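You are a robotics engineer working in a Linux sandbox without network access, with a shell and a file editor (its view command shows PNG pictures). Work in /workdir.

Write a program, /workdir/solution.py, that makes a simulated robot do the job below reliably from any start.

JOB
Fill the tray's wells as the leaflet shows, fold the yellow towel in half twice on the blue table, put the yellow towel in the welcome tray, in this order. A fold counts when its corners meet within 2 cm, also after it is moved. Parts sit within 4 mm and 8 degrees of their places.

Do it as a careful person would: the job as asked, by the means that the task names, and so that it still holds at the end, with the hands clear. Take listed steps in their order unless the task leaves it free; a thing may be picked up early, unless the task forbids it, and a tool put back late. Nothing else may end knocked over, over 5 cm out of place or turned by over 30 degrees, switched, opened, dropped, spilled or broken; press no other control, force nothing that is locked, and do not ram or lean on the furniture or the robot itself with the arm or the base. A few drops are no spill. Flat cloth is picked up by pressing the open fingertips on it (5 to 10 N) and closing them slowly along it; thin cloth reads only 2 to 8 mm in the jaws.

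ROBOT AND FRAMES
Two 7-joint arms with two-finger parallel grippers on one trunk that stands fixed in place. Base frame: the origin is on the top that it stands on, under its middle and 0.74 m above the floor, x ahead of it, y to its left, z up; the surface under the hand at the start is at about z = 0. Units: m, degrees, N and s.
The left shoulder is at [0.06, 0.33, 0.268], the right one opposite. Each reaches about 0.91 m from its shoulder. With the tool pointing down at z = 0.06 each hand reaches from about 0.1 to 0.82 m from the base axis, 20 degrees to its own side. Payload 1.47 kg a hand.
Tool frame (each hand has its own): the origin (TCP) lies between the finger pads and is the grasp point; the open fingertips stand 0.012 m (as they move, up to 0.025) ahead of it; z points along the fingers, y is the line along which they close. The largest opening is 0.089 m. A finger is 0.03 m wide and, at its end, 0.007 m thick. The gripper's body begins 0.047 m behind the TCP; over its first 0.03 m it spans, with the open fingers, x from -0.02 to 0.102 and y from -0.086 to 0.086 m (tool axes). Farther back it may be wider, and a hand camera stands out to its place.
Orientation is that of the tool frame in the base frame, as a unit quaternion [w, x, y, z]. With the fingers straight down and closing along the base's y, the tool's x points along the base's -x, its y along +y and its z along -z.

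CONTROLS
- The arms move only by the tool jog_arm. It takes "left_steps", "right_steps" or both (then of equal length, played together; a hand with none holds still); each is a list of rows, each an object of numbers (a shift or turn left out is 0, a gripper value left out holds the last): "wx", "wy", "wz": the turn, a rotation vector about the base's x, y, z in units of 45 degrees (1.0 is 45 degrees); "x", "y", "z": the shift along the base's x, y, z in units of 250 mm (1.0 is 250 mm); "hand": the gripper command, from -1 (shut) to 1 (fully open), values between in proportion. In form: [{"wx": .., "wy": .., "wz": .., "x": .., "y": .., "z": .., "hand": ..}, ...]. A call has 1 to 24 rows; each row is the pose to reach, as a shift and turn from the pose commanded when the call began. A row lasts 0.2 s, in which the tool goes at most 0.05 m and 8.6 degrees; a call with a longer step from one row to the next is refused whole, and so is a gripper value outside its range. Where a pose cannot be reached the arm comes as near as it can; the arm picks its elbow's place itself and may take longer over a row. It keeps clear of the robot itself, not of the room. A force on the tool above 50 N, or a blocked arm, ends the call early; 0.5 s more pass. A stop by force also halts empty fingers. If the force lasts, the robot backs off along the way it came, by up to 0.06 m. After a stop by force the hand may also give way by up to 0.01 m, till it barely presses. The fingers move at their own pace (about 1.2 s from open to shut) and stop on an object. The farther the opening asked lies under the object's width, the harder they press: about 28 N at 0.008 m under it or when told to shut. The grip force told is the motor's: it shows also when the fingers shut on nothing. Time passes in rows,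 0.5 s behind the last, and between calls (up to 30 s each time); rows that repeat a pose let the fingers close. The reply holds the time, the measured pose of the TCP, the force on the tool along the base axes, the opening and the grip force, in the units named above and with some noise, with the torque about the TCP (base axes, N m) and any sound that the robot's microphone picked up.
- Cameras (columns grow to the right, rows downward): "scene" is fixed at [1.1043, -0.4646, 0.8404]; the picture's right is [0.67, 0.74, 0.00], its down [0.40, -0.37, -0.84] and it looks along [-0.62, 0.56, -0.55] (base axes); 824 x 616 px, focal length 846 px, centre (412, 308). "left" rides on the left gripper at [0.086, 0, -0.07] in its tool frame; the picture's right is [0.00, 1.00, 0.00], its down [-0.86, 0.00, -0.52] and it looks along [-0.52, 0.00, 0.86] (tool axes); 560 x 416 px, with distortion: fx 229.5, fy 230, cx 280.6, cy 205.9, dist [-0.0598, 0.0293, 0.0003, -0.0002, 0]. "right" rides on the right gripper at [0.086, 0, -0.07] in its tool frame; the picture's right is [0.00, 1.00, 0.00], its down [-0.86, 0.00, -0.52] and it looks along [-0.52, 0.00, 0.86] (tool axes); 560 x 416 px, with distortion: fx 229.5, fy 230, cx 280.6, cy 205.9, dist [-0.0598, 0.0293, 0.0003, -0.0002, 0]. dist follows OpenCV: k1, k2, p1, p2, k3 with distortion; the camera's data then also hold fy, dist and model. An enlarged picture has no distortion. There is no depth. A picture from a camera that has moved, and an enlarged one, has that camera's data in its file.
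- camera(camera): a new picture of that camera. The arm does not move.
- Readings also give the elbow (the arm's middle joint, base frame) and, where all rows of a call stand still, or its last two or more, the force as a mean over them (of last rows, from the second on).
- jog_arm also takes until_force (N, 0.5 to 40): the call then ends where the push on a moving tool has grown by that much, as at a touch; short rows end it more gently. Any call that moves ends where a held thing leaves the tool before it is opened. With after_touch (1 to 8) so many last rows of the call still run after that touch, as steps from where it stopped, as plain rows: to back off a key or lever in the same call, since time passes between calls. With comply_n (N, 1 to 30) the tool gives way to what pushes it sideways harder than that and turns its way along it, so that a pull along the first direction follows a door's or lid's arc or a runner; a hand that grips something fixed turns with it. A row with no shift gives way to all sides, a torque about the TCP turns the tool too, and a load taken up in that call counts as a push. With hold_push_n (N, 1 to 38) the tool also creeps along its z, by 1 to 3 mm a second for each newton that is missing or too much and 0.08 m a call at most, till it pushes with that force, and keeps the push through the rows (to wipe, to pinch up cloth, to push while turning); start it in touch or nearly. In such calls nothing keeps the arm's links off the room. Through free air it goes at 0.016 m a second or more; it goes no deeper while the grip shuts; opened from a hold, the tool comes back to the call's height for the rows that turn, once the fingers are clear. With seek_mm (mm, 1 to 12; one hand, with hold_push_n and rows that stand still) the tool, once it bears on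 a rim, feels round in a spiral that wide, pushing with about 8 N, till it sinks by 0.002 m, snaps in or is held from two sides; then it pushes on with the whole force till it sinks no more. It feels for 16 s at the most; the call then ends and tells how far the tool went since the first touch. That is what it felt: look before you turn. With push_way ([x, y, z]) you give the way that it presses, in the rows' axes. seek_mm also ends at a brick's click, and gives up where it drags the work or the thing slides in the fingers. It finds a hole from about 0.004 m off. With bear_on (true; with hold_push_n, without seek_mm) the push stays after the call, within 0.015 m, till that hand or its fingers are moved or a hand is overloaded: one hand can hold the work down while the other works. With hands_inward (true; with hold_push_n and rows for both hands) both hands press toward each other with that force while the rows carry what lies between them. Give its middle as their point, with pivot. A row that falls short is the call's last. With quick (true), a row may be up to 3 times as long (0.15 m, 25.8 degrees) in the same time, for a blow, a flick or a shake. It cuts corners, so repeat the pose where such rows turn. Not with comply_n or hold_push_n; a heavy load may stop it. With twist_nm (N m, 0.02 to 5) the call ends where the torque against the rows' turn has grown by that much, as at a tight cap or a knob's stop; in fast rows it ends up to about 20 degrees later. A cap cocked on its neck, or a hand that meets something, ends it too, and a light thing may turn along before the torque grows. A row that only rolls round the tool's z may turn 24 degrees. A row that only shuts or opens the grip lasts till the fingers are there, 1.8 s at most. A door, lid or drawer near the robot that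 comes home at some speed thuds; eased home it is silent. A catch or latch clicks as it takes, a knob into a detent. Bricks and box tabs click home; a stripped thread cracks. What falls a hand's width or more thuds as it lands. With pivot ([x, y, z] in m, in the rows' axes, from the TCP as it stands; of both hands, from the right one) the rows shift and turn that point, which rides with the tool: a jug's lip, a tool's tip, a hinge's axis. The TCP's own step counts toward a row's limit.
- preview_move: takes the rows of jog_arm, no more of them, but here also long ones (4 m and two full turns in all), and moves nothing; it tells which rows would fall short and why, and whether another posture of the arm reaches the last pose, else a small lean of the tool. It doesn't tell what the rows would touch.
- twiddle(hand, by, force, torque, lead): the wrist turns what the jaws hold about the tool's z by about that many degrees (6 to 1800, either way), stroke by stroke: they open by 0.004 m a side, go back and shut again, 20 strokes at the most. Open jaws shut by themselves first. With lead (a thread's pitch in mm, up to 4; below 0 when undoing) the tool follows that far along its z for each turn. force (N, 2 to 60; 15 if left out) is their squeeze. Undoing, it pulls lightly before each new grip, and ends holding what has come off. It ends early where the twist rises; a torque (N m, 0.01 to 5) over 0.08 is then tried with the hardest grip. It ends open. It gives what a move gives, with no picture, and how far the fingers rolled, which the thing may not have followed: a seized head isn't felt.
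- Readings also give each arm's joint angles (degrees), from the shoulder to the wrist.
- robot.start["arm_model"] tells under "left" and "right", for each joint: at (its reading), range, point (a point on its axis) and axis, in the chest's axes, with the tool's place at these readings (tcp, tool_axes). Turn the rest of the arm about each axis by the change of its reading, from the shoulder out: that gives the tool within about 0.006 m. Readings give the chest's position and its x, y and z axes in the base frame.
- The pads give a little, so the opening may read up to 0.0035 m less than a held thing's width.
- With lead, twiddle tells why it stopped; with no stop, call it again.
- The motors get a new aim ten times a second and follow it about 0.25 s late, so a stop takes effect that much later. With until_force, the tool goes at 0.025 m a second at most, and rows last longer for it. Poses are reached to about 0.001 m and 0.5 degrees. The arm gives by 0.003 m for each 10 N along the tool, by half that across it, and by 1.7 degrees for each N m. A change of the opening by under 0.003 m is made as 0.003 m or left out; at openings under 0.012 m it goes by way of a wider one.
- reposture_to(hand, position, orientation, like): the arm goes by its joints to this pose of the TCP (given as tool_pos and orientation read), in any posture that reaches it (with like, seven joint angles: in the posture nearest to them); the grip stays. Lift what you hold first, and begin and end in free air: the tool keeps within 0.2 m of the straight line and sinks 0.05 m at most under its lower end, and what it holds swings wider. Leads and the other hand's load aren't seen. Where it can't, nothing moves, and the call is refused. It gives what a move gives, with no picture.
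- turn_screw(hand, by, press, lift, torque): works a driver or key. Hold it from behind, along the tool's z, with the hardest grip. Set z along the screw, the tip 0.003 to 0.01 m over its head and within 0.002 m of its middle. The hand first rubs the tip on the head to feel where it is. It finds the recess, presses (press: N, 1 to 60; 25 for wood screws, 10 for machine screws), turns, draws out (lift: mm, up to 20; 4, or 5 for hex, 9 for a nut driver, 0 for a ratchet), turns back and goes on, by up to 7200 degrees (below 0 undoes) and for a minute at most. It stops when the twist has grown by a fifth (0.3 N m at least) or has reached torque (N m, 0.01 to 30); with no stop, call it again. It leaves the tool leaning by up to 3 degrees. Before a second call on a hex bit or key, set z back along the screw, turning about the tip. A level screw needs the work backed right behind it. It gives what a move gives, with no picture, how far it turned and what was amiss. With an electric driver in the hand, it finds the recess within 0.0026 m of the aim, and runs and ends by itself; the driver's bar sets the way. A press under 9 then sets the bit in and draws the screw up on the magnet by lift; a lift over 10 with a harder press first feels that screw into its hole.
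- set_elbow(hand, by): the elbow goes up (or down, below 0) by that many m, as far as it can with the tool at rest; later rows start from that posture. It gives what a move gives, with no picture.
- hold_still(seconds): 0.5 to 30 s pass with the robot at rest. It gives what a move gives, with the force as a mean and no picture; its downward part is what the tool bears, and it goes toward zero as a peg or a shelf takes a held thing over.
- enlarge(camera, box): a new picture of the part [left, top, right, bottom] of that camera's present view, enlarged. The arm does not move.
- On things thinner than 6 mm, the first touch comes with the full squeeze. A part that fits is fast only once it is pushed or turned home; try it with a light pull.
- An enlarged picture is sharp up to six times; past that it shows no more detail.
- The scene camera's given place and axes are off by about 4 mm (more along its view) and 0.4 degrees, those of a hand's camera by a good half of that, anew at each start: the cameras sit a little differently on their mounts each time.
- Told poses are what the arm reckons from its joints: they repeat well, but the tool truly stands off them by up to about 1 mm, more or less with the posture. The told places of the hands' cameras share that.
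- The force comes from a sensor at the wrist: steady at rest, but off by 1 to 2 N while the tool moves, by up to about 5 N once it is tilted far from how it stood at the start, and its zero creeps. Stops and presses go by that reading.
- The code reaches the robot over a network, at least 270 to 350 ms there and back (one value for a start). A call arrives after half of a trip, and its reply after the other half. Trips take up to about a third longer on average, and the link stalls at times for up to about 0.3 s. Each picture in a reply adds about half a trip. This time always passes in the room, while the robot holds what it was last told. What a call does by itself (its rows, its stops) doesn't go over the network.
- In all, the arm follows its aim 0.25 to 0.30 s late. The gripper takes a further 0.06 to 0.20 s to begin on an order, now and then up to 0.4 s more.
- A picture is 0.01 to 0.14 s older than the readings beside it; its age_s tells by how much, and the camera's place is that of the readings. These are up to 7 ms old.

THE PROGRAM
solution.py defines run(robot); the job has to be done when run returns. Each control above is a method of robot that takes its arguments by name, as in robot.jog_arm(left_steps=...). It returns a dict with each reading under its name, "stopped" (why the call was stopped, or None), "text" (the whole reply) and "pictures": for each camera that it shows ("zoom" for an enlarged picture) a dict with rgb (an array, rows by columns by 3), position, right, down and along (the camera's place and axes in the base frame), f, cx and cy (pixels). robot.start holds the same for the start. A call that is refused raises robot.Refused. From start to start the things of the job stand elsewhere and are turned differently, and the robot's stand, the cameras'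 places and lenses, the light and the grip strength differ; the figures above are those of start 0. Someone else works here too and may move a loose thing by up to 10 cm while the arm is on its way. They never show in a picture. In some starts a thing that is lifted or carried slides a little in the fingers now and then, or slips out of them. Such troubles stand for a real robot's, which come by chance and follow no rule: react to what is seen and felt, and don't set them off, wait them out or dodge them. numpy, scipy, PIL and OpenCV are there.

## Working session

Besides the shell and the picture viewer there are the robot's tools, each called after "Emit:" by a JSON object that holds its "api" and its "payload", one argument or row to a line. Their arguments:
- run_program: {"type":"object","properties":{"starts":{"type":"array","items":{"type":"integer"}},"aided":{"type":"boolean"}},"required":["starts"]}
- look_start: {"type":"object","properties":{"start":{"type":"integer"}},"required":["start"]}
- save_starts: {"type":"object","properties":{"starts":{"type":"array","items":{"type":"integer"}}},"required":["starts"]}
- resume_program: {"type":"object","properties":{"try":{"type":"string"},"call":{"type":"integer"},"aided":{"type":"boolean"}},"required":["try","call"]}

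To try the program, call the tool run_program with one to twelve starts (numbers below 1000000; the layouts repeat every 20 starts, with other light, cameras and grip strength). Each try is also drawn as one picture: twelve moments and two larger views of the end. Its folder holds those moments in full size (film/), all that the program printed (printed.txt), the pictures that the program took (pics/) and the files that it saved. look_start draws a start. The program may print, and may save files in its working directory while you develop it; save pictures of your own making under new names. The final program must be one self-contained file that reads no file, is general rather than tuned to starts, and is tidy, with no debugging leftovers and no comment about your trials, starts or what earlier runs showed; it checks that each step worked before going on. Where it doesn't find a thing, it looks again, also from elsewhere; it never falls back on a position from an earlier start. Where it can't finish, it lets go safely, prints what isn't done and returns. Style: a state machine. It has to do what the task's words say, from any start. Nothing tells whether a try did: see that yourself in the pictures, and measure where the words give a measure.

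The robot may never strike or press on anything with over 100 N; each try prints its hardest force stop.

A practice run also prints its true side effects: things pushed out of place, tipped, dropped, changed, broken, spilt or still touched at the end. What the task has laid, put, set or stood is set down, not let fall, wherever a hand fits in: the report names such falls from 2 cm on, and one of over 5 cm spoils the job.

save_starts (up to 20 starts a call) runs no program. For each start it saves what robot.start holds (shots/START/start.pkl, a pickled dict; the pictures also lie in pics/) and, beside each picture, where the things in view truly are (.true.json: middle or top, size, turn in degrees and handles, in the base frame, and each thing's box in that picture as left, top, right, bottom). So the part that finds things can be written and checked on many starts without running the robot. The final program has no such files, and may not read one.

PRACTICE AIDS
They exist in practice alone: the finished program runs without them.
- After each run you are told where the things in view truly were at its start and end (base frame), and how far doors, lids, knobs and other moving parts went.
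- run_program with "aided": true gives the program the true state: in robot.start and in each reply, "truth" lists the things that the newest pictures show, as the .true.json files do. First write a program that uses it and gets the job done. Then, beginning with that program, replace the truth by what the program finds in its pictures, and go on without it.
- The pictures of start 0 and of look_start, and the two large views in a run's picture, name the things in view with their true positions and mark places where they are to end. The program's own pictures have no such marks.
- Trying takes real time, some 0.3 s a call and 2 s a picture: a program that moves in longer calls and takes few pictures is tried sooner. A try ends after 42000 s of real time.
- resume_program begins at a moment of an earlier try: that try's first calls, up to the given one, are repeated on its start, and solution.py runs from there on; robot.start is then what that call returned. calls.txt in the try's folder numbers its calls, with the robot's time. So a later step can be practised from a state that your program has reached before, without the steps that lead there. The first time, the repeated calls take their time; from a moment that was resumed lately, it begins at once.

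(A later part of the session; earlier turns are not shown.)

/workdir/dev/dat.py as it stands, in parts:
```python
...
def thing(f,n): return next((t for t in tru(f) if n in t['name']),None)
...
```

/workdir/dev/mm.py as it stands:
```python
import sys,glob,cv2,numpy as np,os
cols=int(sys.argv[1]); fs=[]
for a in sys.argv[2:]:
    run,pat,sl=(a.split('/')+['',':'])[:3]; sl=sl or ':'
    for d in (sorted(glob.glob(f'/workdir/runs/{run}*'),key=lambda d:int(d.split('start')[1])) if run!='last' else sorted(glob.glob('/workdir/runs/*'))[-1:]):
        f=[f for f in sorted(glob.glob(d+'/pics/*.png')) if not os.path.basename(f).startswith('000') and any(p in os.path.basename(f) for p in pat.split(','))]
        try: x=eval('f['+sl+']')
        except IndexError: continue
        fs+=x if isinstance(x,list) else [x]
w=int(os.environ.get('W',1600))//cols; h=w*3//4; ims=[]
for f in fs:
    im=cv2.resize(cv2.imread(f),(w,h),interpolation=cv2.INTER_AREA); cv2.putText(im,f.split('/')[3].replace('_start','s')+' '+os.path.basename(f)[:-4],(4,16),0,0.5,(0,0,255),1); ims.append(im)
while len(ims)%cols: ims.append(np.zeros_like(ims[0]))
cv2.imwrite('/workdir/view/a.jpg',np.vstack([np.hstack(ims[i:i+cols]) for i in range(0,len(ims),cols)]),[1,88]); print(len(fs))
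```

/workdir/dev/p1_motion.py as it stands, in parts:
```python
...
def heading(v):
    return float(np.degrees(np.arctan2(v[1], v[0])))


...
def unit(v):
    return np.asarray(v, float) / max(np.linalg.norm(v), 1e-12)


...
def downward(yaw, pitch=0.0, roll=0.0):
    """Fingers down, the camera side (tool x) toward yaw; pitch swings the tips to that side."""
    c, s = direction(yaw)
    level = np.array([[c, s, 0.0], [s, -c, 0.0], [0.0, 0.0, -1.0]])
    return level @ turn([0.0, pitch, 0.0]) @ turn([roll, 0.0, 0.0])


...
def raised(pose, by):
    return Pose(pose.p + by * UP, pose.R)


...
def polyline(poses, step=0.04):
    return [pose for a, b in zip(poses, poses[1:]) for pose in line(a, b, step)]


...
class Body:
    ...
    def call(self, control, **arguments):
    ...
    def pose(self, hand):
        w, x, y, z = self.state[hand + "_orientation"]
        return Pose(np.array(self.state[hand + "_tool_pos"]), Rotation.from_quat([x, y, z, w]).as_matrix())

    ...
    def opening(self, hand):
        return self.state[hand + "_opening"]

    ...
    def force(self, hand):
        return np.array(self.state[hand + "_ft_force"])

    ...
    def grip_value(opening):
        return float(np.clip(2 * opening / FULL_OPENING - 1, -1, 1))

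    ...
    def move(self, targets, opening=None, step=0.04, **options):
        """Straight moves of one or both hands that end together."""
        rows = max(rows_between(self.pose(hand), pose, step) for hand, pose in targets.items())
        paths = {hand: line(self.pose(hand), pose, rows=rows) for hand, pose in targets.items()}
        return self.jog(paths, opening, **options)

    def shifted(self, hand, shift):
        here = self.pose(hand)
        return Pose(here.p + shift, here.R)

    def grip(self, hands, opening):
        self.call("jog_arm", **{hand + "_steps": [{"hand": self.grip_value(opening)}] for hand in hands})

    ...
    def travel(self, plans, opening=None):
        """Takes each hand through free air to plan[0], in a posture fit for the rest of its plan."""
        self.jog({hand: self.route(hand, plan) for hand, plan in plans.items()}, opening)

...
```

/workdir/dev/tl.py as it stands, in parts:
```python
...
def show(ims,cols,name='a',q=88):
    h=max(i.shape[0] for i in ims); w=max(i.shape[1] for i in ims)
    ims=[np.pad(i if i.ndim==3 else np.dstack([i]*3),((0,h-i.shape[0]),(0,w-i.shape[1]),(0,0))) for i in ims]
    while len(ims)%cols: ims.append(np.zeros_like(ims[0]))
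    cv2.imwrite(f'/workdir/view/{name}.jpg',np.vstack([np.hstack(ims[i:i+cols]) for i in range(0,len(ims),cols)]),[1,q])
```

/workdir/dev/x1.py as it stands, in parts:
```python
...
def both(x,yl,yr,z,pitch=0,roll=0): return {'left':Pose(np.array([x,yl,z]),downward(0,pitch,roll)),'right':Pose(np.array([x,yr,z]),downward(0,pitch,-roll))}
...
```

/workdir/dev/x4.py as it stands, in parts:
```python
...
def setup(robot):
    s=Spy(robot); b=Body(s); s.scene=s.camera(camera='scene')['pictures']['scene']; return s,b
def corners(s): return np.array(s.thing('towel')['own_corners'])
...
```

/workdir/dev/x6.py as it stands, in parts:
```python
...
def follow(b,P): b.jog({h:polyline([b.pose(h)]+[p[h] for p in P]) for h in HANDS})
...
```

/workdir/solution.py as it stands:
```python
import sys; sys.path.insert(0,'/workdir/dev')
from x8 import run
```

View /workdir/view/a.jpg

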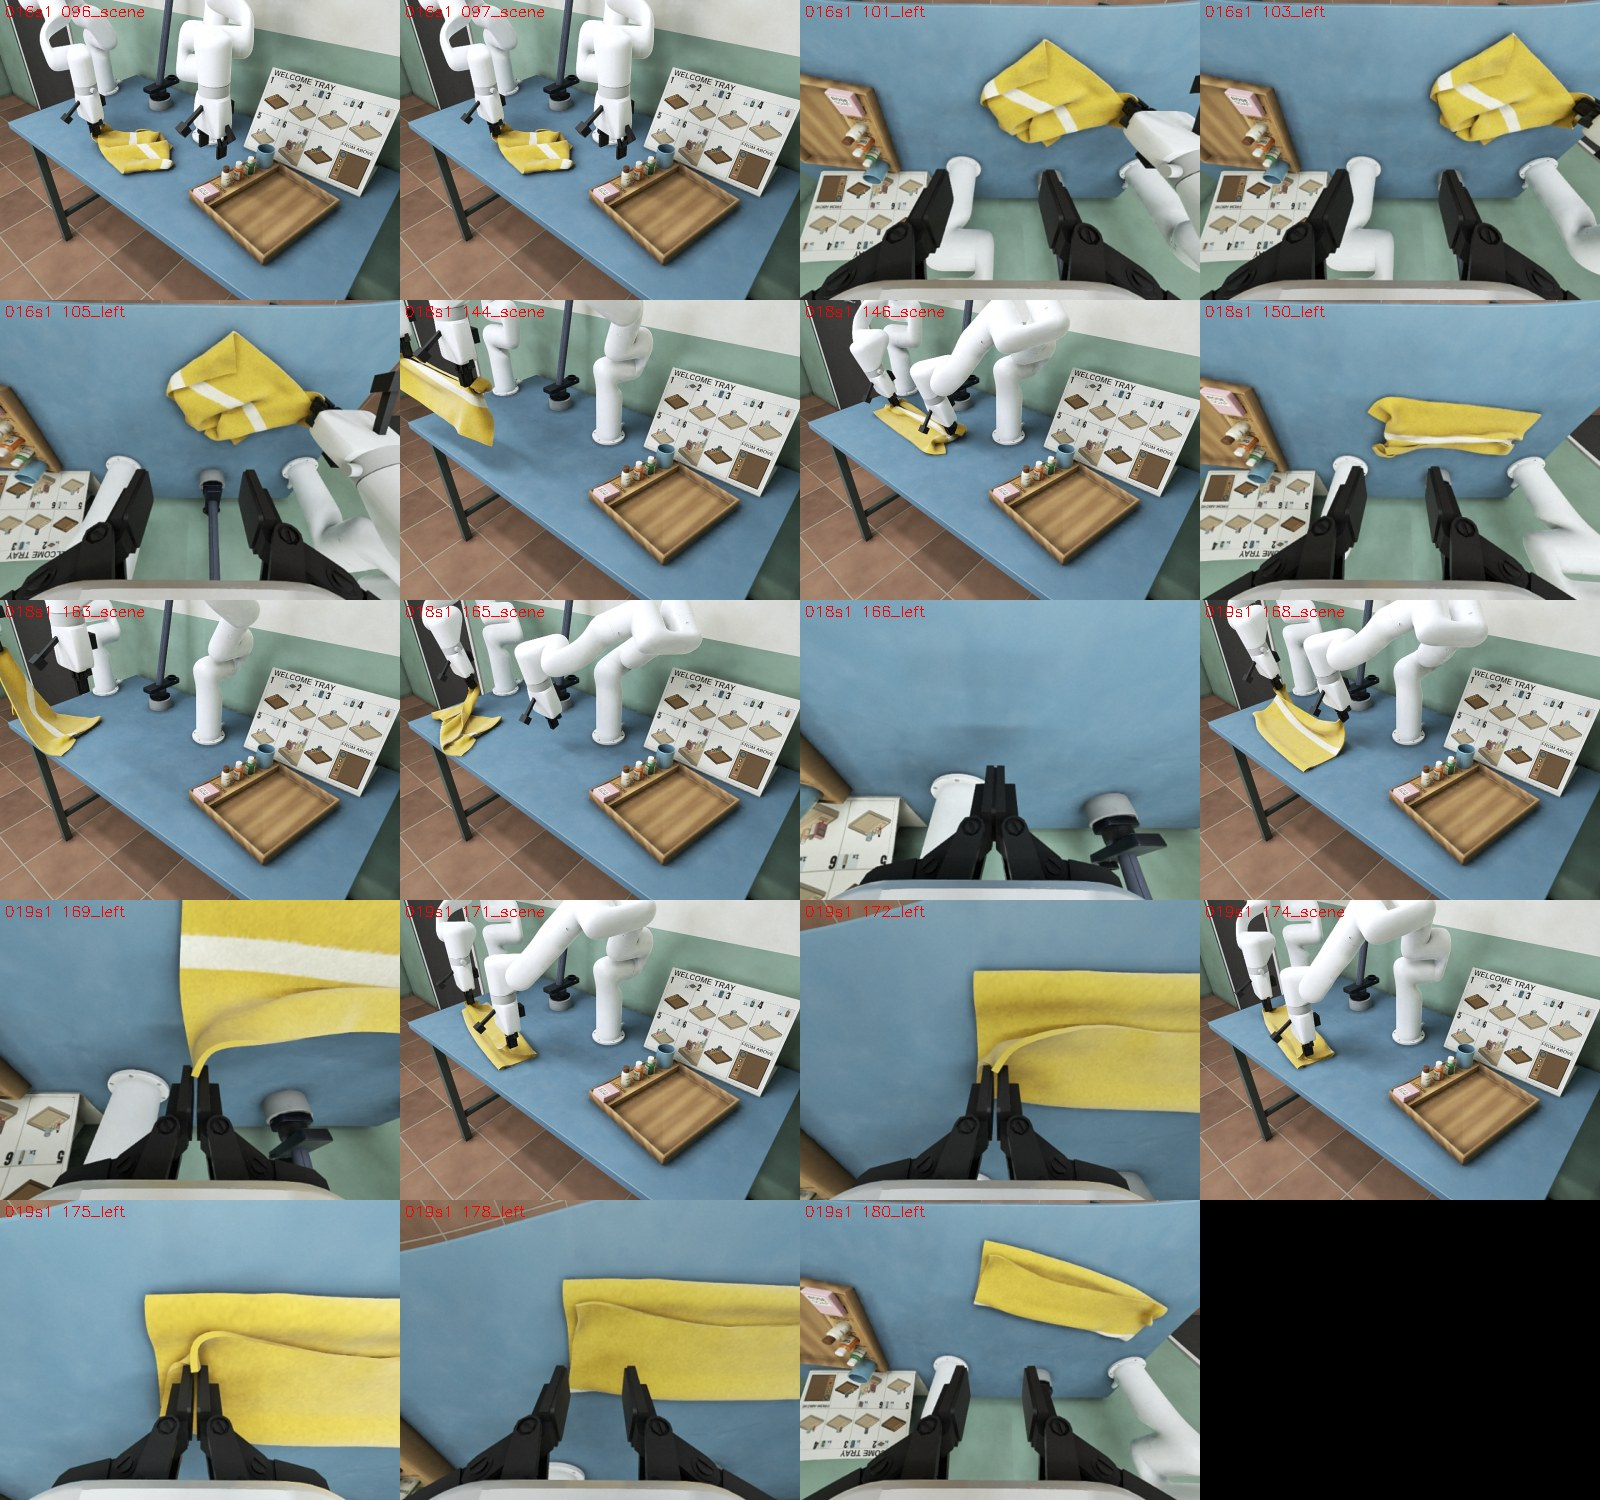

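```bash
cd /workdir; grep -l "pinched" runs/0*/printed.txt; cat runs/013_start1/printed.txt | cut -c1-200; sed -n 130,150p runs/019_start1/calls.txt | cut -c1-150
cat > dev/x9.py <<'E'
from x7 import *
Y=-0.03
def B(x,y,z,p=0): return both(x,Y+y,Y-y,z,p)
def run(robot):
    s,b=setup(robot); b.side_by_side=True
    y=0.203
    follow(b,[B(0.40,y,0.30),B(0.54,y,0.34)]); st(s,'out')
    follow(b,[B(0.54,y,0.28),B(0.46,y,0.25),B(0.36,y,0.20,-6)]); st(s,'combed')
    follow(b,[B(0.28,y,0.13,-14),B(0.225,y,0.05,-20)]); st(s,'laid')
    b.grip(HANDS,0.05); b.move({h:b.shifted(h,[-0.01,0,0.08]) for h in HANDS}); b.move(B(0.45,0.15,0.33,-15)); st(s,'released','left'); st(s,'','right')
E
echo "import sys; sys.path.insert(0,'/workdir/dev')
from x9 import run" > solution.py
```

```text
runs/006_start1/printed.txt
runs/008_start1/printed.txt
runs/013_start1/printed.txt
a before [ 386. -138.    3.] 155 65
 pinched {'right': np.float64(0.0274)} 0.0039 [366, -129, 2]
 lifted 0.0036 [ 0.3632 -0.1276  0.0769] [366, -129, 44]
 released [399, -140, 3]
b before [ 399. -140.    3.] 157 67
 pinched {'right': np.float64(0.0277)} 0.0021 [393, -138, 2]
Traceback (most recent call last):
  File "/workdir/dev/x4.py", line 31, in run
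    b.move({h:raised(p,0.05)}); print(' lifted',b.opening(h),b.pose(h).p,zoom(s,at(xy,0.04))[0])
    ~~~~~~^^^^^^^^^^^^^^^^^^^^
  File "/workdir/dev/p1_motion.py", line 344, in move
    return self.jog(paths, opening, **options)
           ~~~~~~~~^^^^^^^^^^^^^^^^^^^^^^^^^^^
  File "/workdir/dev/p1_motion.py", line 334, in jog
    raise Setback(stopped.split(";")[0])
p1_motion.Setback: stopped in row 2 (right hand): the held thing left the tool
130 346.2 s jog_arm
131 348.5 s jog_arm
132 350.5 s jog_arm
133 350.9 s camera
134 354.7 s jog_arm
135 355.1 s camera
136 355.6 s camera
137 358.2 s jog_arm
138 358.5 s camera
139 359.1 s camera
140 360.7 s jog_arm
141 361.0 s camera
142 361.5 s camera
143 363.4 s jog_arm
144 364.7 s jog_arm
145 365.0 s camera
146 367.7 s jog_arm
147 368.1 s camera
```

Emit:
{"api": "resume_program", "payload": {
  "try": "019_start1",
  "call": 136,
  "aided": true
}}

```text
start 1: the program ran to its end; ended at 375 s after 12 calls; force stops 0; side effects: none; picture: runs/021_start1/film.png
truly, at the start (base frame, m): oak welcome tray middle [0.244, 0.678, 0.017], turned 78.0 degrees; blue tooth tumbler middle [0.172, 0.04, 0.043], turned -26.0 degrees; little shampoo bottle middle [0.265, 0.028, 0.039], turned 55.0 degrees; little gel bottle middle [0.367, -0.09, 0.043], turned -115.0 degrees; little lotion bottle middle [0.479, 0.158, 0.046], turned -24.0 degrees; wrapped rose soap middle [0.322, 0.038, 0.031], turned 79.0 degrees; yellow towel middle [0.284, 0.238, 0.022], its own corners [[0.196, 0.189, 0.009], [0.313, 0.321, 0.003], [0.296, 0.258, 0.064], [0.343, 0.087, 0.003]], 25% lying open; blue table top [0.17, 0.3, 0.0], turned 90.0 degrees; welcome tray top [0.251, 0.715, 0.006], turned 78.0 degrees
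truly, at the end (base frame, m): oak welcome tray middle [0.244, 0.683, 0.017], turned 78.0 degrees; blue tooth tumbler middle [0.109, 0.605, 0.049], turned -12.0 degrees; little shampoo bottle middle [0.174, 0.591, 0.045], turned 47.0 degrees; little gel bottle middle [0.227, 0.581, 0.049], turned -94.0 degrees; little lotion bottle middle [0.277, 0.57, 0.052], turned -16.0 degrees; wrapped rose soap middle [0.35, 0.556, 0.041], turned 79.0 degrees; yellow towel middle [0.331, -0.056, 0.005], its own corners [[0.365, -0.304, 0.003], [0.506, 0.165, 0.005], [0.215, 0.193, 0.01], [0.221, -0.264, 0.008]], 84% lying open; blue table top [0.17, 0.3, 0.0], turned 90.0 degrees; welcome tray top [0.252, 0.72, 0.006], turned 78.0 degrees
[360/64] out [[465, -290, 83], [558, 181, 36], [560, 172, 332], [552, -240, 299]] open 0.27 o 0.0029 0.0044 call 3
[364/102] combed [[408, -305, 3], [542, 167, -10], [380, 174, 191], [368, -242, 158]] open 0.48 o 0.0029 0.0044 call 5
[366/127] laid [[365, -304, 3], [506, 165, 4], [240, 173, 38], [223, -241, 9]] open 0.82 o 0.0029 0.0044 call 7
[373/158] released [[365, -304, 3], [506, 165, 5], [215, 193, 10], [221, -264, 8]] open 0.84 o 0.0497 0.0497 call 11
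[373/161]  [[365, -304, 3], [506, 165, 5], [215, 193, 10], [221, -264, 8]] open 0.84 o 0.0497 0.0497 call 12
```

```bash
cd /workdir; W=1500 python3 dev/mm.py 3 last//-5:; tail -3 runs/021_start1/calls.txt
```

```text
5
146 373.4 s jog_arm
147 373.7 s camera
148 374.3 s camera
```

View /workdir/view/a.jpg

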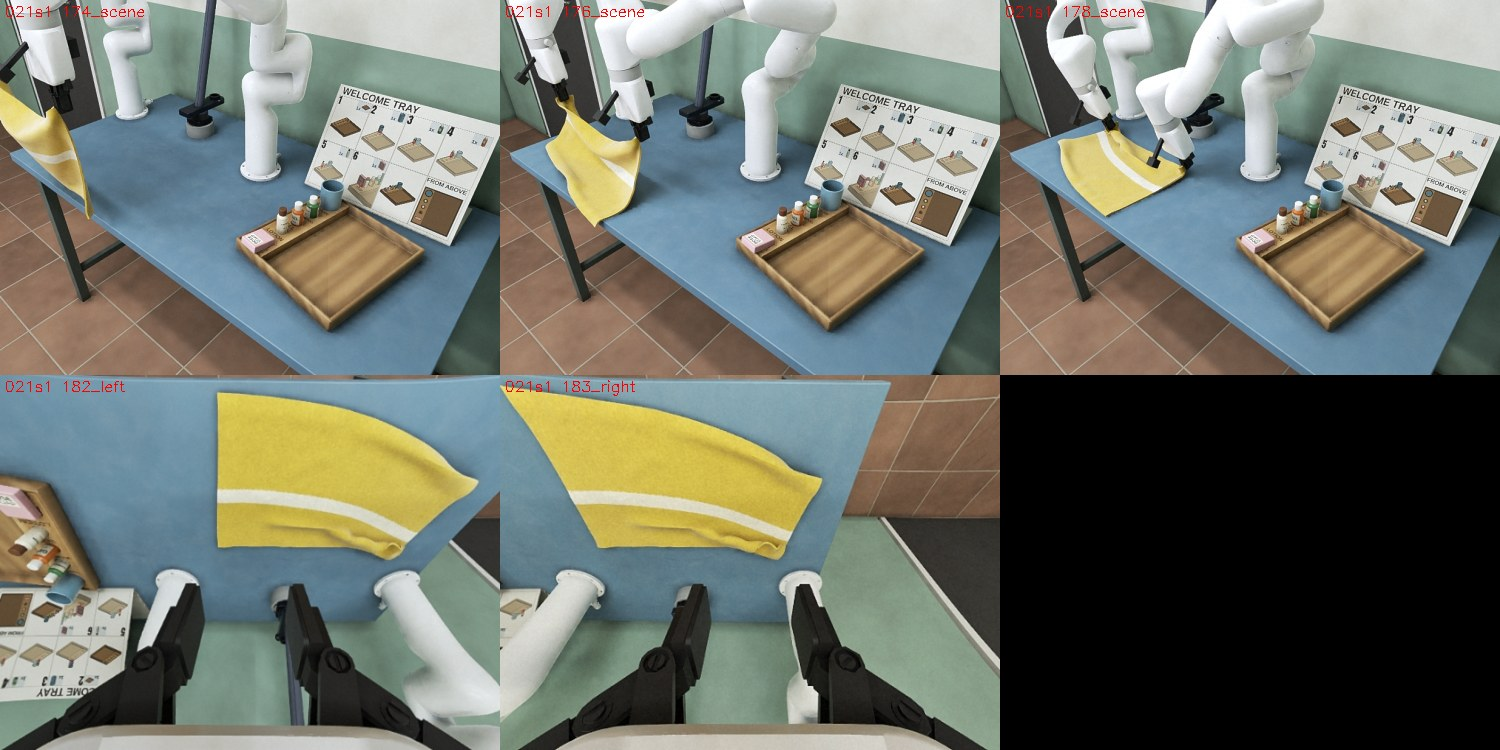

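```bash
cd /workdir; cat > dev/x10.py <<'E'
from x9 import *
def front(C):
    k=np.argsort(-C[:,0])[:2]; return sorted([C[k[0],:2],C[k[1],:2]],key=lambda c:-c[1])
def take(s,b,L,R,a=0.027,i=0.019):
    u=unit(L-R); n=np.array([u[1],-u[0]]); yaw=heading(n)
    pin(b,{'left':(L-a*u-i*n,downward(yaw)),'right':(R+a*u-i*n,downward(yaw))},hover=0.08)
def taut(s,b,y0):
    b.move({h:raised(b.pose(h),0.06) for h in HANDS})
    follow(b,[B(0.46,y0,0.30),B(0.53,y0,0.34)])
    b.move(B(0.53,0.26,0.34),until_force=2); y=(b.pose('left').p[1]-b.pose('right').p[1])/2; print('half span',y,b.force('left'),b.force('right')); st(s,'taut'); return y-0.002
def run(robot):
    s,b=setup(robot); b.side_by_side=True; C=corners(s)
    take(s,b,C[1,:2],C[0,:2]); y=taut(s,b,0.19)
    follow(b,[B(0.53,y,0.29),B(0.45,y,0.25),B(0.35,y,0.20,-6),B(0.27,y,0.13,-14),B(0.215,y,0.045,-20)]); st(s,'laid')
    b.grip(HANDS,0.05); b.move({h:b.shifted(h,[-0.01,0,0.08]) for h in HANDS}); b.move(B(0.45,0.15,0.33,-15)); C=st(s,'released','left')
    take(s,b,C[2,:2],C[3,:2]); y=taut(s,b,0.19)
    follow(b,[B(0.53,y,0.29),B(0.45,y,0.25),B(0.35,y,0.20,-6),B(0.29,y,0.15,-12)]); C=st(s,'half laid','left')
    L,R=sorted([C[0,:2],C[1,:2]],key=lambda c:-c[1]); u=unit(L-R); n=np.array([u[1],-u[0]]); m=(L+R)/2
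    def F(d,z): return {h:Pose(at(m-d*n+SIDE[h]*y*u,z),downward(heading(n))) for h in HANDS}
    follow(b,[F(0.14,0.145),F(0.08,0.11),F(0.04,0.075)]); C=st(s,'over','left'); st(s,'','right')
    follow(b,[F(0.019,0.042)]); st(s,'down','left'); st(s,'','right')
    b.grip(HANDS,0.045); b.move({h:raised(b.pose(h),0.06) for h in HANDS}); st(s,'released','left')
    b.move(B(0.45,0.15,0.33,-15)); st(s,'','left'); print(s.thing('towel'))
E
sed -i 's/x9/x10/' solution.py
```

```text
(no output)
```

Emit:
{"api": "resume_program", "payload": {
  "try": "021_start1",
  "call": 148,
  "aided": true
}}

```text
start 1: the program crashed; ended at 427 s after 23 calls; force stops 0; side effects: face towel is still touched; picture: runs/022_start1/film.png
truly, at the start (base frame, m): oak welcome tray middle [0.244, 0.678, 0.017], turned 78.0 degrees; blue tooth tumbler middle [0.172, 0.04, 0.043], turned -26.0 degrees; little shampoo bottle middle [0.265, 0.028, 0.039], turned 55.0 degrees; little gel bottle middle [0.367, -0.09, 0.043], turned -115.0 degrees; little lotion bottle middle [0.479, 0.158, 0.046], turned -24.0 degrees; wrapped rose soap middle [0.322, 0.038, 0.031], turned 79.0 degrees; yellow towel middle [0.284, 0.238, 0.022], its own corners [[0.196, 0.189, 0.009], [0.313, 0.321, 0.003], [0.296, 0.258, 0.064], [0.343, 0.087, 0.003]], 25% lying open; blue table top [0.17, 0.3, 0.0], turned 90.0 degrees; welcome tray top [0.251, 0.715, 0.006], turned 78.0 degrees
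truly, at the end (base frame, m): oak welcome tray middle [0.244, 0.683, 0.017], turned 78.0 degrees; blue tooth tumbler middle [0.109, 0.605, 0.049], turned -12.0 degrees; little shampoo bottle middle [0.174, 0.591, 0.045], turned 47.0 degrees; little gel bottle middle [0.227, 0.581, 0.049], turned -94.0 degrees; little lotion bottle middle [0.277, 0.57, 0.052], turned -16.0 degrees; wrapped rose soap middle [0.35, 0.556, 0.041], turned 79.0 degrees; yellow towel middle [0.273, -0.053, 0.01], its own corners [[0.267, -0.282, 0.034], [0.239, 0.2, 0.007], [0.403, 0.175, 0.003], [0.363, -0.275, 0.042]], 69% lying open; blue table top [0.17, 0.3, 0.0], turned 90.0 degrees; welcome tray top [0.252, 0.72, 0.006], turned 78.0 degrees
  pinch {'left': (0.028, 0.0282, 0.006), 'right': (0.0281, 0.0283, 0.0047)}
half span 0.2084 [-0.3 -2.4 -0.2] [0.3 1.9 0.1]
[399/201] taut [[574, -262, 304], [551, 181, 312], [475, 200, 93], [513, -286, 115]] open 0.31 o 0.0047 0.0044 call 10
[403/240] laid [[247, -264, 9], [224, 178, 12], [385, 206, 3], [374, -290, 3]] open 0.72 o 0.0047 0.0044 call 12
[410/270] released [[255, -275, 9], [223, 206, 5], [386, 205, 3], [375, -290, 3]] open 0.73 o 0.0497 0.0499 call 16
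  pinch {'left': (0.0279, 0.0276, 0.0), 'right': (0.0277, 0.0301, 0.0068)}
Traceback (most recent call last):
  File "/workdir/dev/x10.py", line 16, in run
    take(s,b,C[2,:2],C[3,:2]); y=taut(s,b,0.19)
                                 ~~~~^^^^^^^^^^
  File "/workdir/dev/x10.py", line 8, in taut
    b.move({h:raised(b.pose(h),0.06) for h in HANDS})
    ~~~~~~^^^^^^^^^^^^^^^^^^^^^^^^^^^^^^^^^^^^^^^^^^^
  File "/workdir/dev/p1_motion.py", line 383, in move
    return self.jog(paths, opening, **options)
           ~~~~~~~~^^^^^^^^^^^^^^^^^^^^^^^^^^^
  File "/workdir/dev/p1_motion.py", line 373, in jog
    raise Setback(stopped.split(";")[0])
p1_motion.Setback: stopped in row 2 (left hand): the held thing left the tool
```

```bash
cd /workdir; W=1600 python3 dev/mm.py 4 last//-12:; tail -3 runs/022_start1/calls.txt
```

```text
5
169 421.1 s jog_arm
170 425.5 s jog_arm
171 426.9 s jog_arm
```

View /workdir/view/a.jpg

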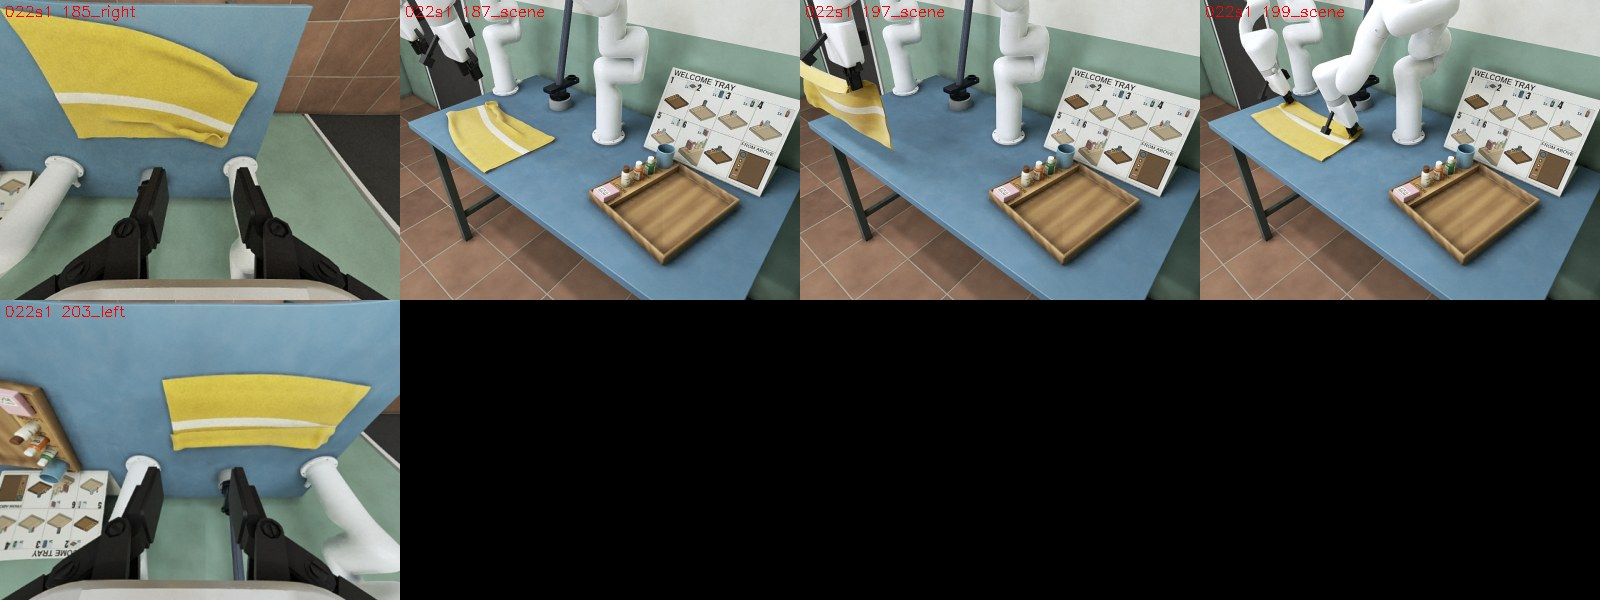

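```bash
cd /workdir; ls runs/022_start1/film runs/022_start1/pics | head -60; python3 - <<'E'
import sys; sys.path.insert(0,'dev')
from tl import *
d='runs/022_start1/'
ims=[]
for f,box in (('pics/197_scene.png',(0,60,330,320)),('pics/199_scene.png',(60,140,390,400)),('pics/203_left.png',(200,70,540,300))):
    im=cv2.imread(d+f)[box[1]:box[3],box[0]:box[2]]; ims.append(cv2.resize(im,None,fx=2,fy=2,interpolation=cv2.INTER_CUBIC))
ims.append(cv2.resize(cv2.imread(d+'film.png'),(680,520)))
show(ims,2)
E
dev/lg 022 | cut -c1-250
```

```text
runs/022_start1/film:
00_355s.png
01_374s.png
02_374s.png
03_375s.png
04_397s.png
05_397s.png
06_399s.png
07_399s.png
08_403s.png
09_426s.png
10_426s.png
11_427s.png

runs/022_start1/pics:
185_right.json
185_right.png
187_scene.json
187_scene.png
187_scene.true.json
197_scene.json
197_scene.png
197_scene.true.json
199_scene.json
199_scene.png
199_scene.true.json
203_left.json
203_left.png
203_left.true.json
2 t=378/10 {left7, right7}  |l [0.4804, 0.1449, 0.08] o=0.0445 F=[-0.3, -0.6, 0.2] e=0.21 |r [0.3548, -0.2727, 0.0801] o=0.0445 F=[0.2, 0.3, 0.4] e=0.05 
3 t=379/15 {left2, right2}  |l [0.4796, 0.1442, 0.0403] o=0.0445 F=[-0.3, -0.2, 0.4] e=0.23 |r [0.3546, -0.2734, 0.0398] o=0.0445 F=[0.3, 0.0, 0.3] e=0.08 
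4 t=381/27 {left5, 'until_force': 5}  |l [0.4808, 0.1446, 0.0276] o=0.0447 F=[-0.2, -0.5, 2.4] e=0.24  STOP 5 left: 
5 t=383/41 {right5, 'until_force': 5}  |r [0.3552, -0.2724, 0.0281] o=0.0445 F=[0.9, 0.0, 2.7] e=0.09  STOP 5 right: 
6 t=391/123 {'hold_push_n': 8, left6, right6}  |l [0.4812, 0.1402, 0.0282] o=0.006 F=[-0.8, -5.1, 8.0] e=0.24 |r [0.357, -0.2691, 0.0283] o=0.0047 F=[1.4, 6.6, 7.8] e=0.10 
7 t=393/142 {left2, right2}  |l [0.4787, 0.1405, 0.0839] o=0.0052 F=[-2.5, -8.3, 0.1] e=0.20 |r [0.3553, -0.2701, 0.0849] o=0.0047 F=[2.0, 7.8, 0.1] e=0.04 
8 t=397/180 {left10, right10}  |l [0.5316, 0.1639, 0.3394] o=0.0047 F=[-0.4, -0.5, -0.1] e=0.16 |r [0.5291, -0.2227, 0.3401] o=0.0044 F=[0.2, 0.3, 0.0] e=0.11 
9 t=399/197 {left2, right2, 'until_force': 2}  |l [0.531, 0.1786, 0.3401] o=0.0047 F=[-0.3, -2.4, -0.2] e=0.15 |r [0.5292, -0.2382, 0.3401] o=0.0044 F=[0.3, 1.9, 0.1] e=0.11  STOP 1 left: 
11 t=403/236 {left14, right14}  |l [0.2146, 0.1769, 0.0444] o=0.0047 F=[-0.3, -0.7, 0.2] e=0.11 |r [0.215, -0.2366, 0.0451] o=0.0044 F=[0.4, 0.7, 0.4] e=0.05 
13 t=406/258 {left1, right1}  |l [0.215, 0.1767, 0.0446] o=0.0497 F=[-0.6, -0.4, 0.2] e=0.11 |r [0.2151, -0.2368, 0.045] o=0.0499 F=[0.3, 0.4, 0.3] e=0.05 
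14 t=407/263 {left3, right3}  |l [0.205, 0.1768, 0.1247] o=0.0497 F=[-0.3, -0.4, 0.0] e=0.07 |r [0.2052, -0.2363, 0.1247] o=0.0499 F=[0.5, 0.4, 0.4] e=-0.00 
15 t=410/268 {left9, right9}  |l [0.4499, 0.1197, 0.3302] o=0.0497 F=[-0.5, -0.5, -0.1] e=0.11 |r [0.4499, -0.1805, 0.3306] o=0.0499 F=[0.3, 0.4, 0.4] e=0.11 
17 t=412/273 reposture_to {'hand': 'left'}  |l [0.4585, 0.1443, 0.2601] o=0.0497 F=[-0.4, -0.4, 0.0] e=0.10 
18 t=416/278 {left7, right7}  |l [0.3672, 0.178, 0.0799] o=0.0447 F=[-0.5, -0.4, 0.2] e=0.10 |r [0.3574, -0.2628, 0.0796] o=0.0447 F=[0.2, 0.2, 0.4] e=0.05 
19 t=417/281 {left1, right1}  |l [0.366, 0.1789, 0.0401] o=0.0447 F=[-0.3, -0.4, 0.2] e=0.11 |r [0.356, -0.2622, 0.0405] o=0.0447 F=[0.4, 0.3, 0.3] e=0.09 
20 t=419/288 {left5, 'until_force': 5}  |l [0.3669, 0.1777, 0.0277] o=0.0447 F=[-0.8, 0.1, 3.0] e=0.10  STOP 5 left: 
21 t=421/300 {right5, 'until_force': 5}  |r [0.3575, -0.2623, 0.0277] o=0.0447 F=[0.3, -0.2, 4.1] e=0.10  STOP 5 right: 
22 t=426/333 {'hold_push_n': 8, left6, right6}  |l [0.3687, 0.1765, 0.0276] o=0.0 F=[-0.5, -0.4, 8.1] e=0.10 |r [0.3591, -0.2608, 0.0301] o=0.0068 F=[0.4, 2.5, 7.7] e=0.10 
23 t=427/343 {left2, right2}  |l [0.3665, 0.1769, 0.0849] o=0.0 F=[-0.4, -0.3, 0.2] e=0.10 |r [0.3565, -0.2618, 0.0862] o=0.0044 F=[0.5, 0.5, 0.0] e=0.05  STOP 2 left: the held thing left the tool; the commanded pose is now the me
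```

View /workdir/view/a.jpg

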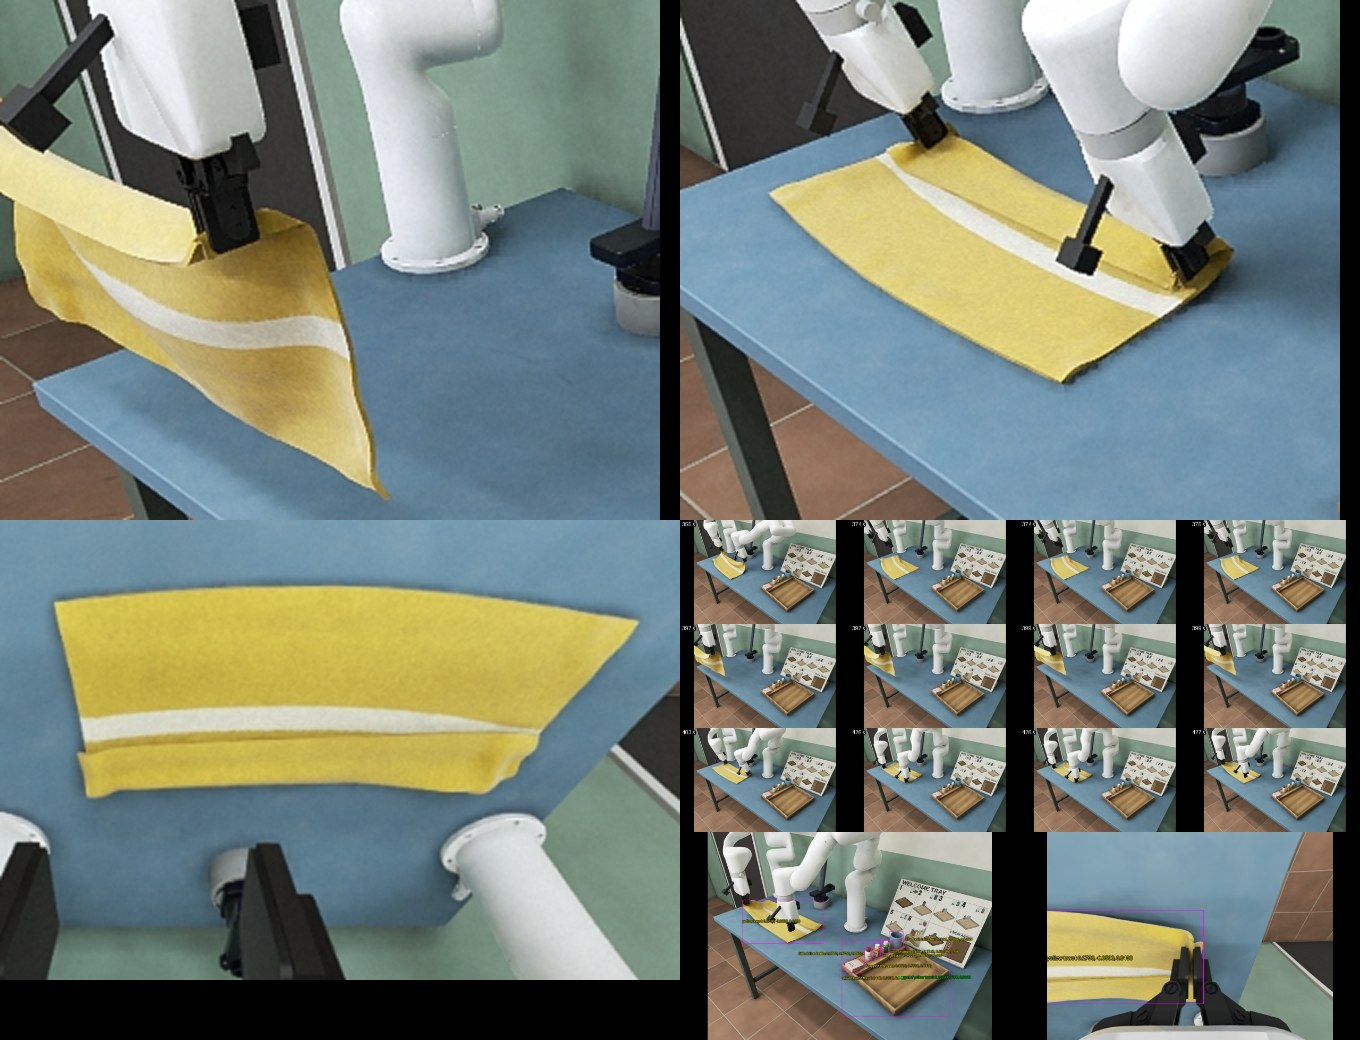

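```bash
cd /workdir; cat > dev/x11.py <<'E'
from x10 import *
def apin(b,T,g=0.045,push=8,z0=0.04,hover=0.08,then=None,rows=4):
    """T: hand -> (xy,R,shift)"""
    b.travel({h:[Pose(at(xy,hover),R)]+polyline([Pose(at(xy,hover),R),Pose(at(xy,0.03),R)]+(then[h] if then else [])) for h,(xy,R,_) in T.items()},g)
    b.move({h:Pose(at(xy,z0),R) for h,(xy,R,_) in T.items()})
    for h,(xy,R,_) in T.items(): b.move({h:Pose(at(xy,0.018),R)},step=0.005,until_force=5)
    z={h:b.pose(h).p[2].round(4) for h in T}
    b.call('jog_arm',hold_push_n=push,**{h+'_steps':[dict(hand=b.grip_value(g))]*2+[dict(hand=b.grip_value(g*(1-k/rows)),x=T[h][2][0]*k/rows/0.25,y=T[h][2][1]*k/rows/0.25) for k in range(1,rows+1)] for h in T})
    print('  pinch',{h:(float(z[h]),b.pose(h).p.round(4).tolist(),b.opening(h),b.force(h).tolist()) for h in T})
def take(s,b,L,R,a=0.032,i=0.019):
    u=unit(L-R); n=np.array([u[1],-u[0]]); yaw=heading(n)
    apin(b,{'left':(L-a*u-i*n,downward(yaw),-0.02*u),'right':(R+a*u-i*n,downward(yaw),0.02*u)})
def run(robot):
    s,b=setup(robot); b.side_by_side=True; C=corners(s)
    take(s,b,C[2,:2],C[3,:2]); st(s,'pinched','left'); y=taut(s,b,0.18)
    follow(b,[B(0.53,y,0.28),B(0.45,y,0.23),B(0.36,y,0.17,-6),B(0.31,y,0.13,-10)]); C=st(s,'half laid'); st(s,'','left')
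    L,R=sorted([C[0,:2],C[1,:2]],key=lambda c:-c[1]); u=unit(L-R); n=np.array([u[1],-u[0]]); m=(L+R)/2
    def F(d,z): return {h:Pose(at(m-d*n+SIDE[h]*y*u,z),downward(heading(n))) for h in HANDS}
    follow(b,[F(0.08,0.10),F(0.04,0.07)]); C=st(s,'over','left'); st(s,'','right')
    follow(b,[F(0.019,0.042)]); st(s,'down','left'); st(s,'','right')
    b.grip(HANDS,0.045); b.move({h:raised(b.pose(h),0.06) for h in HANDS}); st(s,'released','left')
    b.move(B(0.45,0.15,0.33,-15)); st(s,'','left'); print(s.thing('towel'))
E
sed -i 's/x10/x11/' solution.py; sed -n 160,166p runs/022_start1/calls.txt
```

```text
160 403.4 s camera
161 405.7 s jog_arm
162 407.2 s jog_arm
163 410.1 s jog_arm
164 410.4 s camera
165 412.4 s reposture_to
166 415.5 s jog_arm
```

Emit:
{"api": "resume_program", "payload": {
  "try": "022_start1",
  "call": 164,
  "aided": true
}}

```text
start 1: the program ran to its end; ended at 447 s after 26 calls; force stops 0; side effects: none; picture: runs/023_start1/film.png
truly, at the start (base frame, m): oak welcome tray middle [0.244, 0.678, 0.017], turned 78.0 degrees; blue tooth tumbler middle [0.172, 0.04, 0.043], turned -26.0 degrees; little shampoo bottle middle [0.265, 0.028, 0.039], turned 55.0 degrees; little gel bottle middle [0.367, -0.09, 0.043], turned -115.0 degrees; little lotion bottle middle [0.479, 0.158, 0.046], turned -24.0 degrees; wrapped rose soap middle [0.322, 0.038, 0.031], turned 79.0 degrees; yellow towel middle [0.284, 0.238, 0.022], its own corners [[0.196, 0.189, 0.009], [0.313, 0.321, 0.003], [0.296, 0.258, 0.064], [0.343, 0.087, 0.003]], 25% lying open; blue table top [0.17, 0.3, 0.0], turned 90.0 degrees; welcome tray top [0.251, 0.715, 0.006], turned 78.0 degrees
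truly, at the end (base frame, m): oak welcome tray middle [0.244, 0.683, 0.017], turned 78.0 degrees; blue tooth tumbler middle [0.109, 0.605, 0.049], turned -12.0 degrees; little shampoo bottle middle [0.174, 0.591, 0.045], turned 47.0 degrees; little gel bottle middle [0.227, 0.581, 0.049], turned -94.0 degrees; little lotion bottle middle [0.277, 0.57, 0.052], turned -16.0 degrees; wrapped rose soap middle [0.35, 0.556, 0.041], turned 79.0 degrees; yellow towel middle [0.383, -0.027, 0.007], its own corners [[0.45, -0.275, 0.003], [0.446, 0.222, 0.003], [0.445, 0.184, 0.009], [0.444, -0.239, 0.009]], 51% lying open; blue table top [0.17, 0.3, 0.0], turned 90.0 degrees; welcome tray top [0.252, 0.72, 0.006], turned 78.0 degrees
  pinch {'left': (0.0277, [0.3687, 0.1505, 0.0278], 0.006, [-0.4, -1.9, 10.4]), 'right': (0.0277, [0.3587, -0.2362, 0.0285], 0.0052, [-0.1, 1.2, 7.7])}
[424/123] pinched [[262, -275, 9], [232, 206, 6], [389, 165, 2], [377, -255, 3]] open 0.69 o 0.006 0.0052 call 8
half span 0.1991 [-0.3 -2.4 -0.1] [ 0.4  2.2 -0.1]
[431/240] taut [[473, -274, 88], [506, 212, 85], [551, 178, 298], [550, -239, 298]] open 0.24 o 0.0044 0.0047 call 12
[434/306] half laid [[448, -275, 3], [445, 221, 3], [324, 177, 87], [323, -237, 86]] open 0.62 o 0.0044 0.0047 call 14
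[434/317]  [[448, -275, 3], [445, 221, 3], [324, 176, 87], [323, -238, 86]] open 0.62 o 0.0044 0.0047 call 15
[437/361] over [[448, -275, 3], [445, 221, 3], [426, 181, 30], [428, -234, 27]] open 0.51 o 0.0044 0.0047 call 17
[437/373]  [[448, -275, 3], [445, 221, 3], [426, 180, 30], [428, -234, 27]] open 0.51 o 0.0044 0.0047 call 18
[439/408] down [[450, -275, 3], [446, 222, 3], [445, 183, 8], [444, -238, 8]] open 0.51 o 0.0044 0.0047 call 20
[439/419]  [[450, -275, 3], [446, 221, 3], [445, 183, 8], [444, -238, 8]] open 0.51 o 0.0044 0.0047 call 21
[444/450] released [[450, -275, 3], [446, 222, 3], [445, 184, 9], [444, -239, 9]] open 0.51 o 0.0445 0.0447 call 24
[446/458]  [[450, -275, 3], [446, 222, 3], [445, 184, 9], [444, -239, 9]] open 0.51 o 0.0445 0.0447 call 26
{'name': 'yellow towel', 'centre': [0.383, -0.027, 0.007], 'corners': [[0.31, 0.217, 0.019], [0.314, -0.273, 0.019], [0.45, -0.275, 0.003], [0.446, 0.222, 0.003]], 'top_z': 0.039, 'own_corners': [[0.45, -0.275, 0.003], [0.446, 0.222, 0.003], [0.445, 0.184, 0.009], [0.444, -0.239, 0.009]], 'lies_open': 0.51}
```

```bash
cd /workdir; W=1600 python3 dev/mm.py 4 last//-12:; tail -1 runs/023_start1/calls.txt
```

```text
12
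190 446.6 s camera
```

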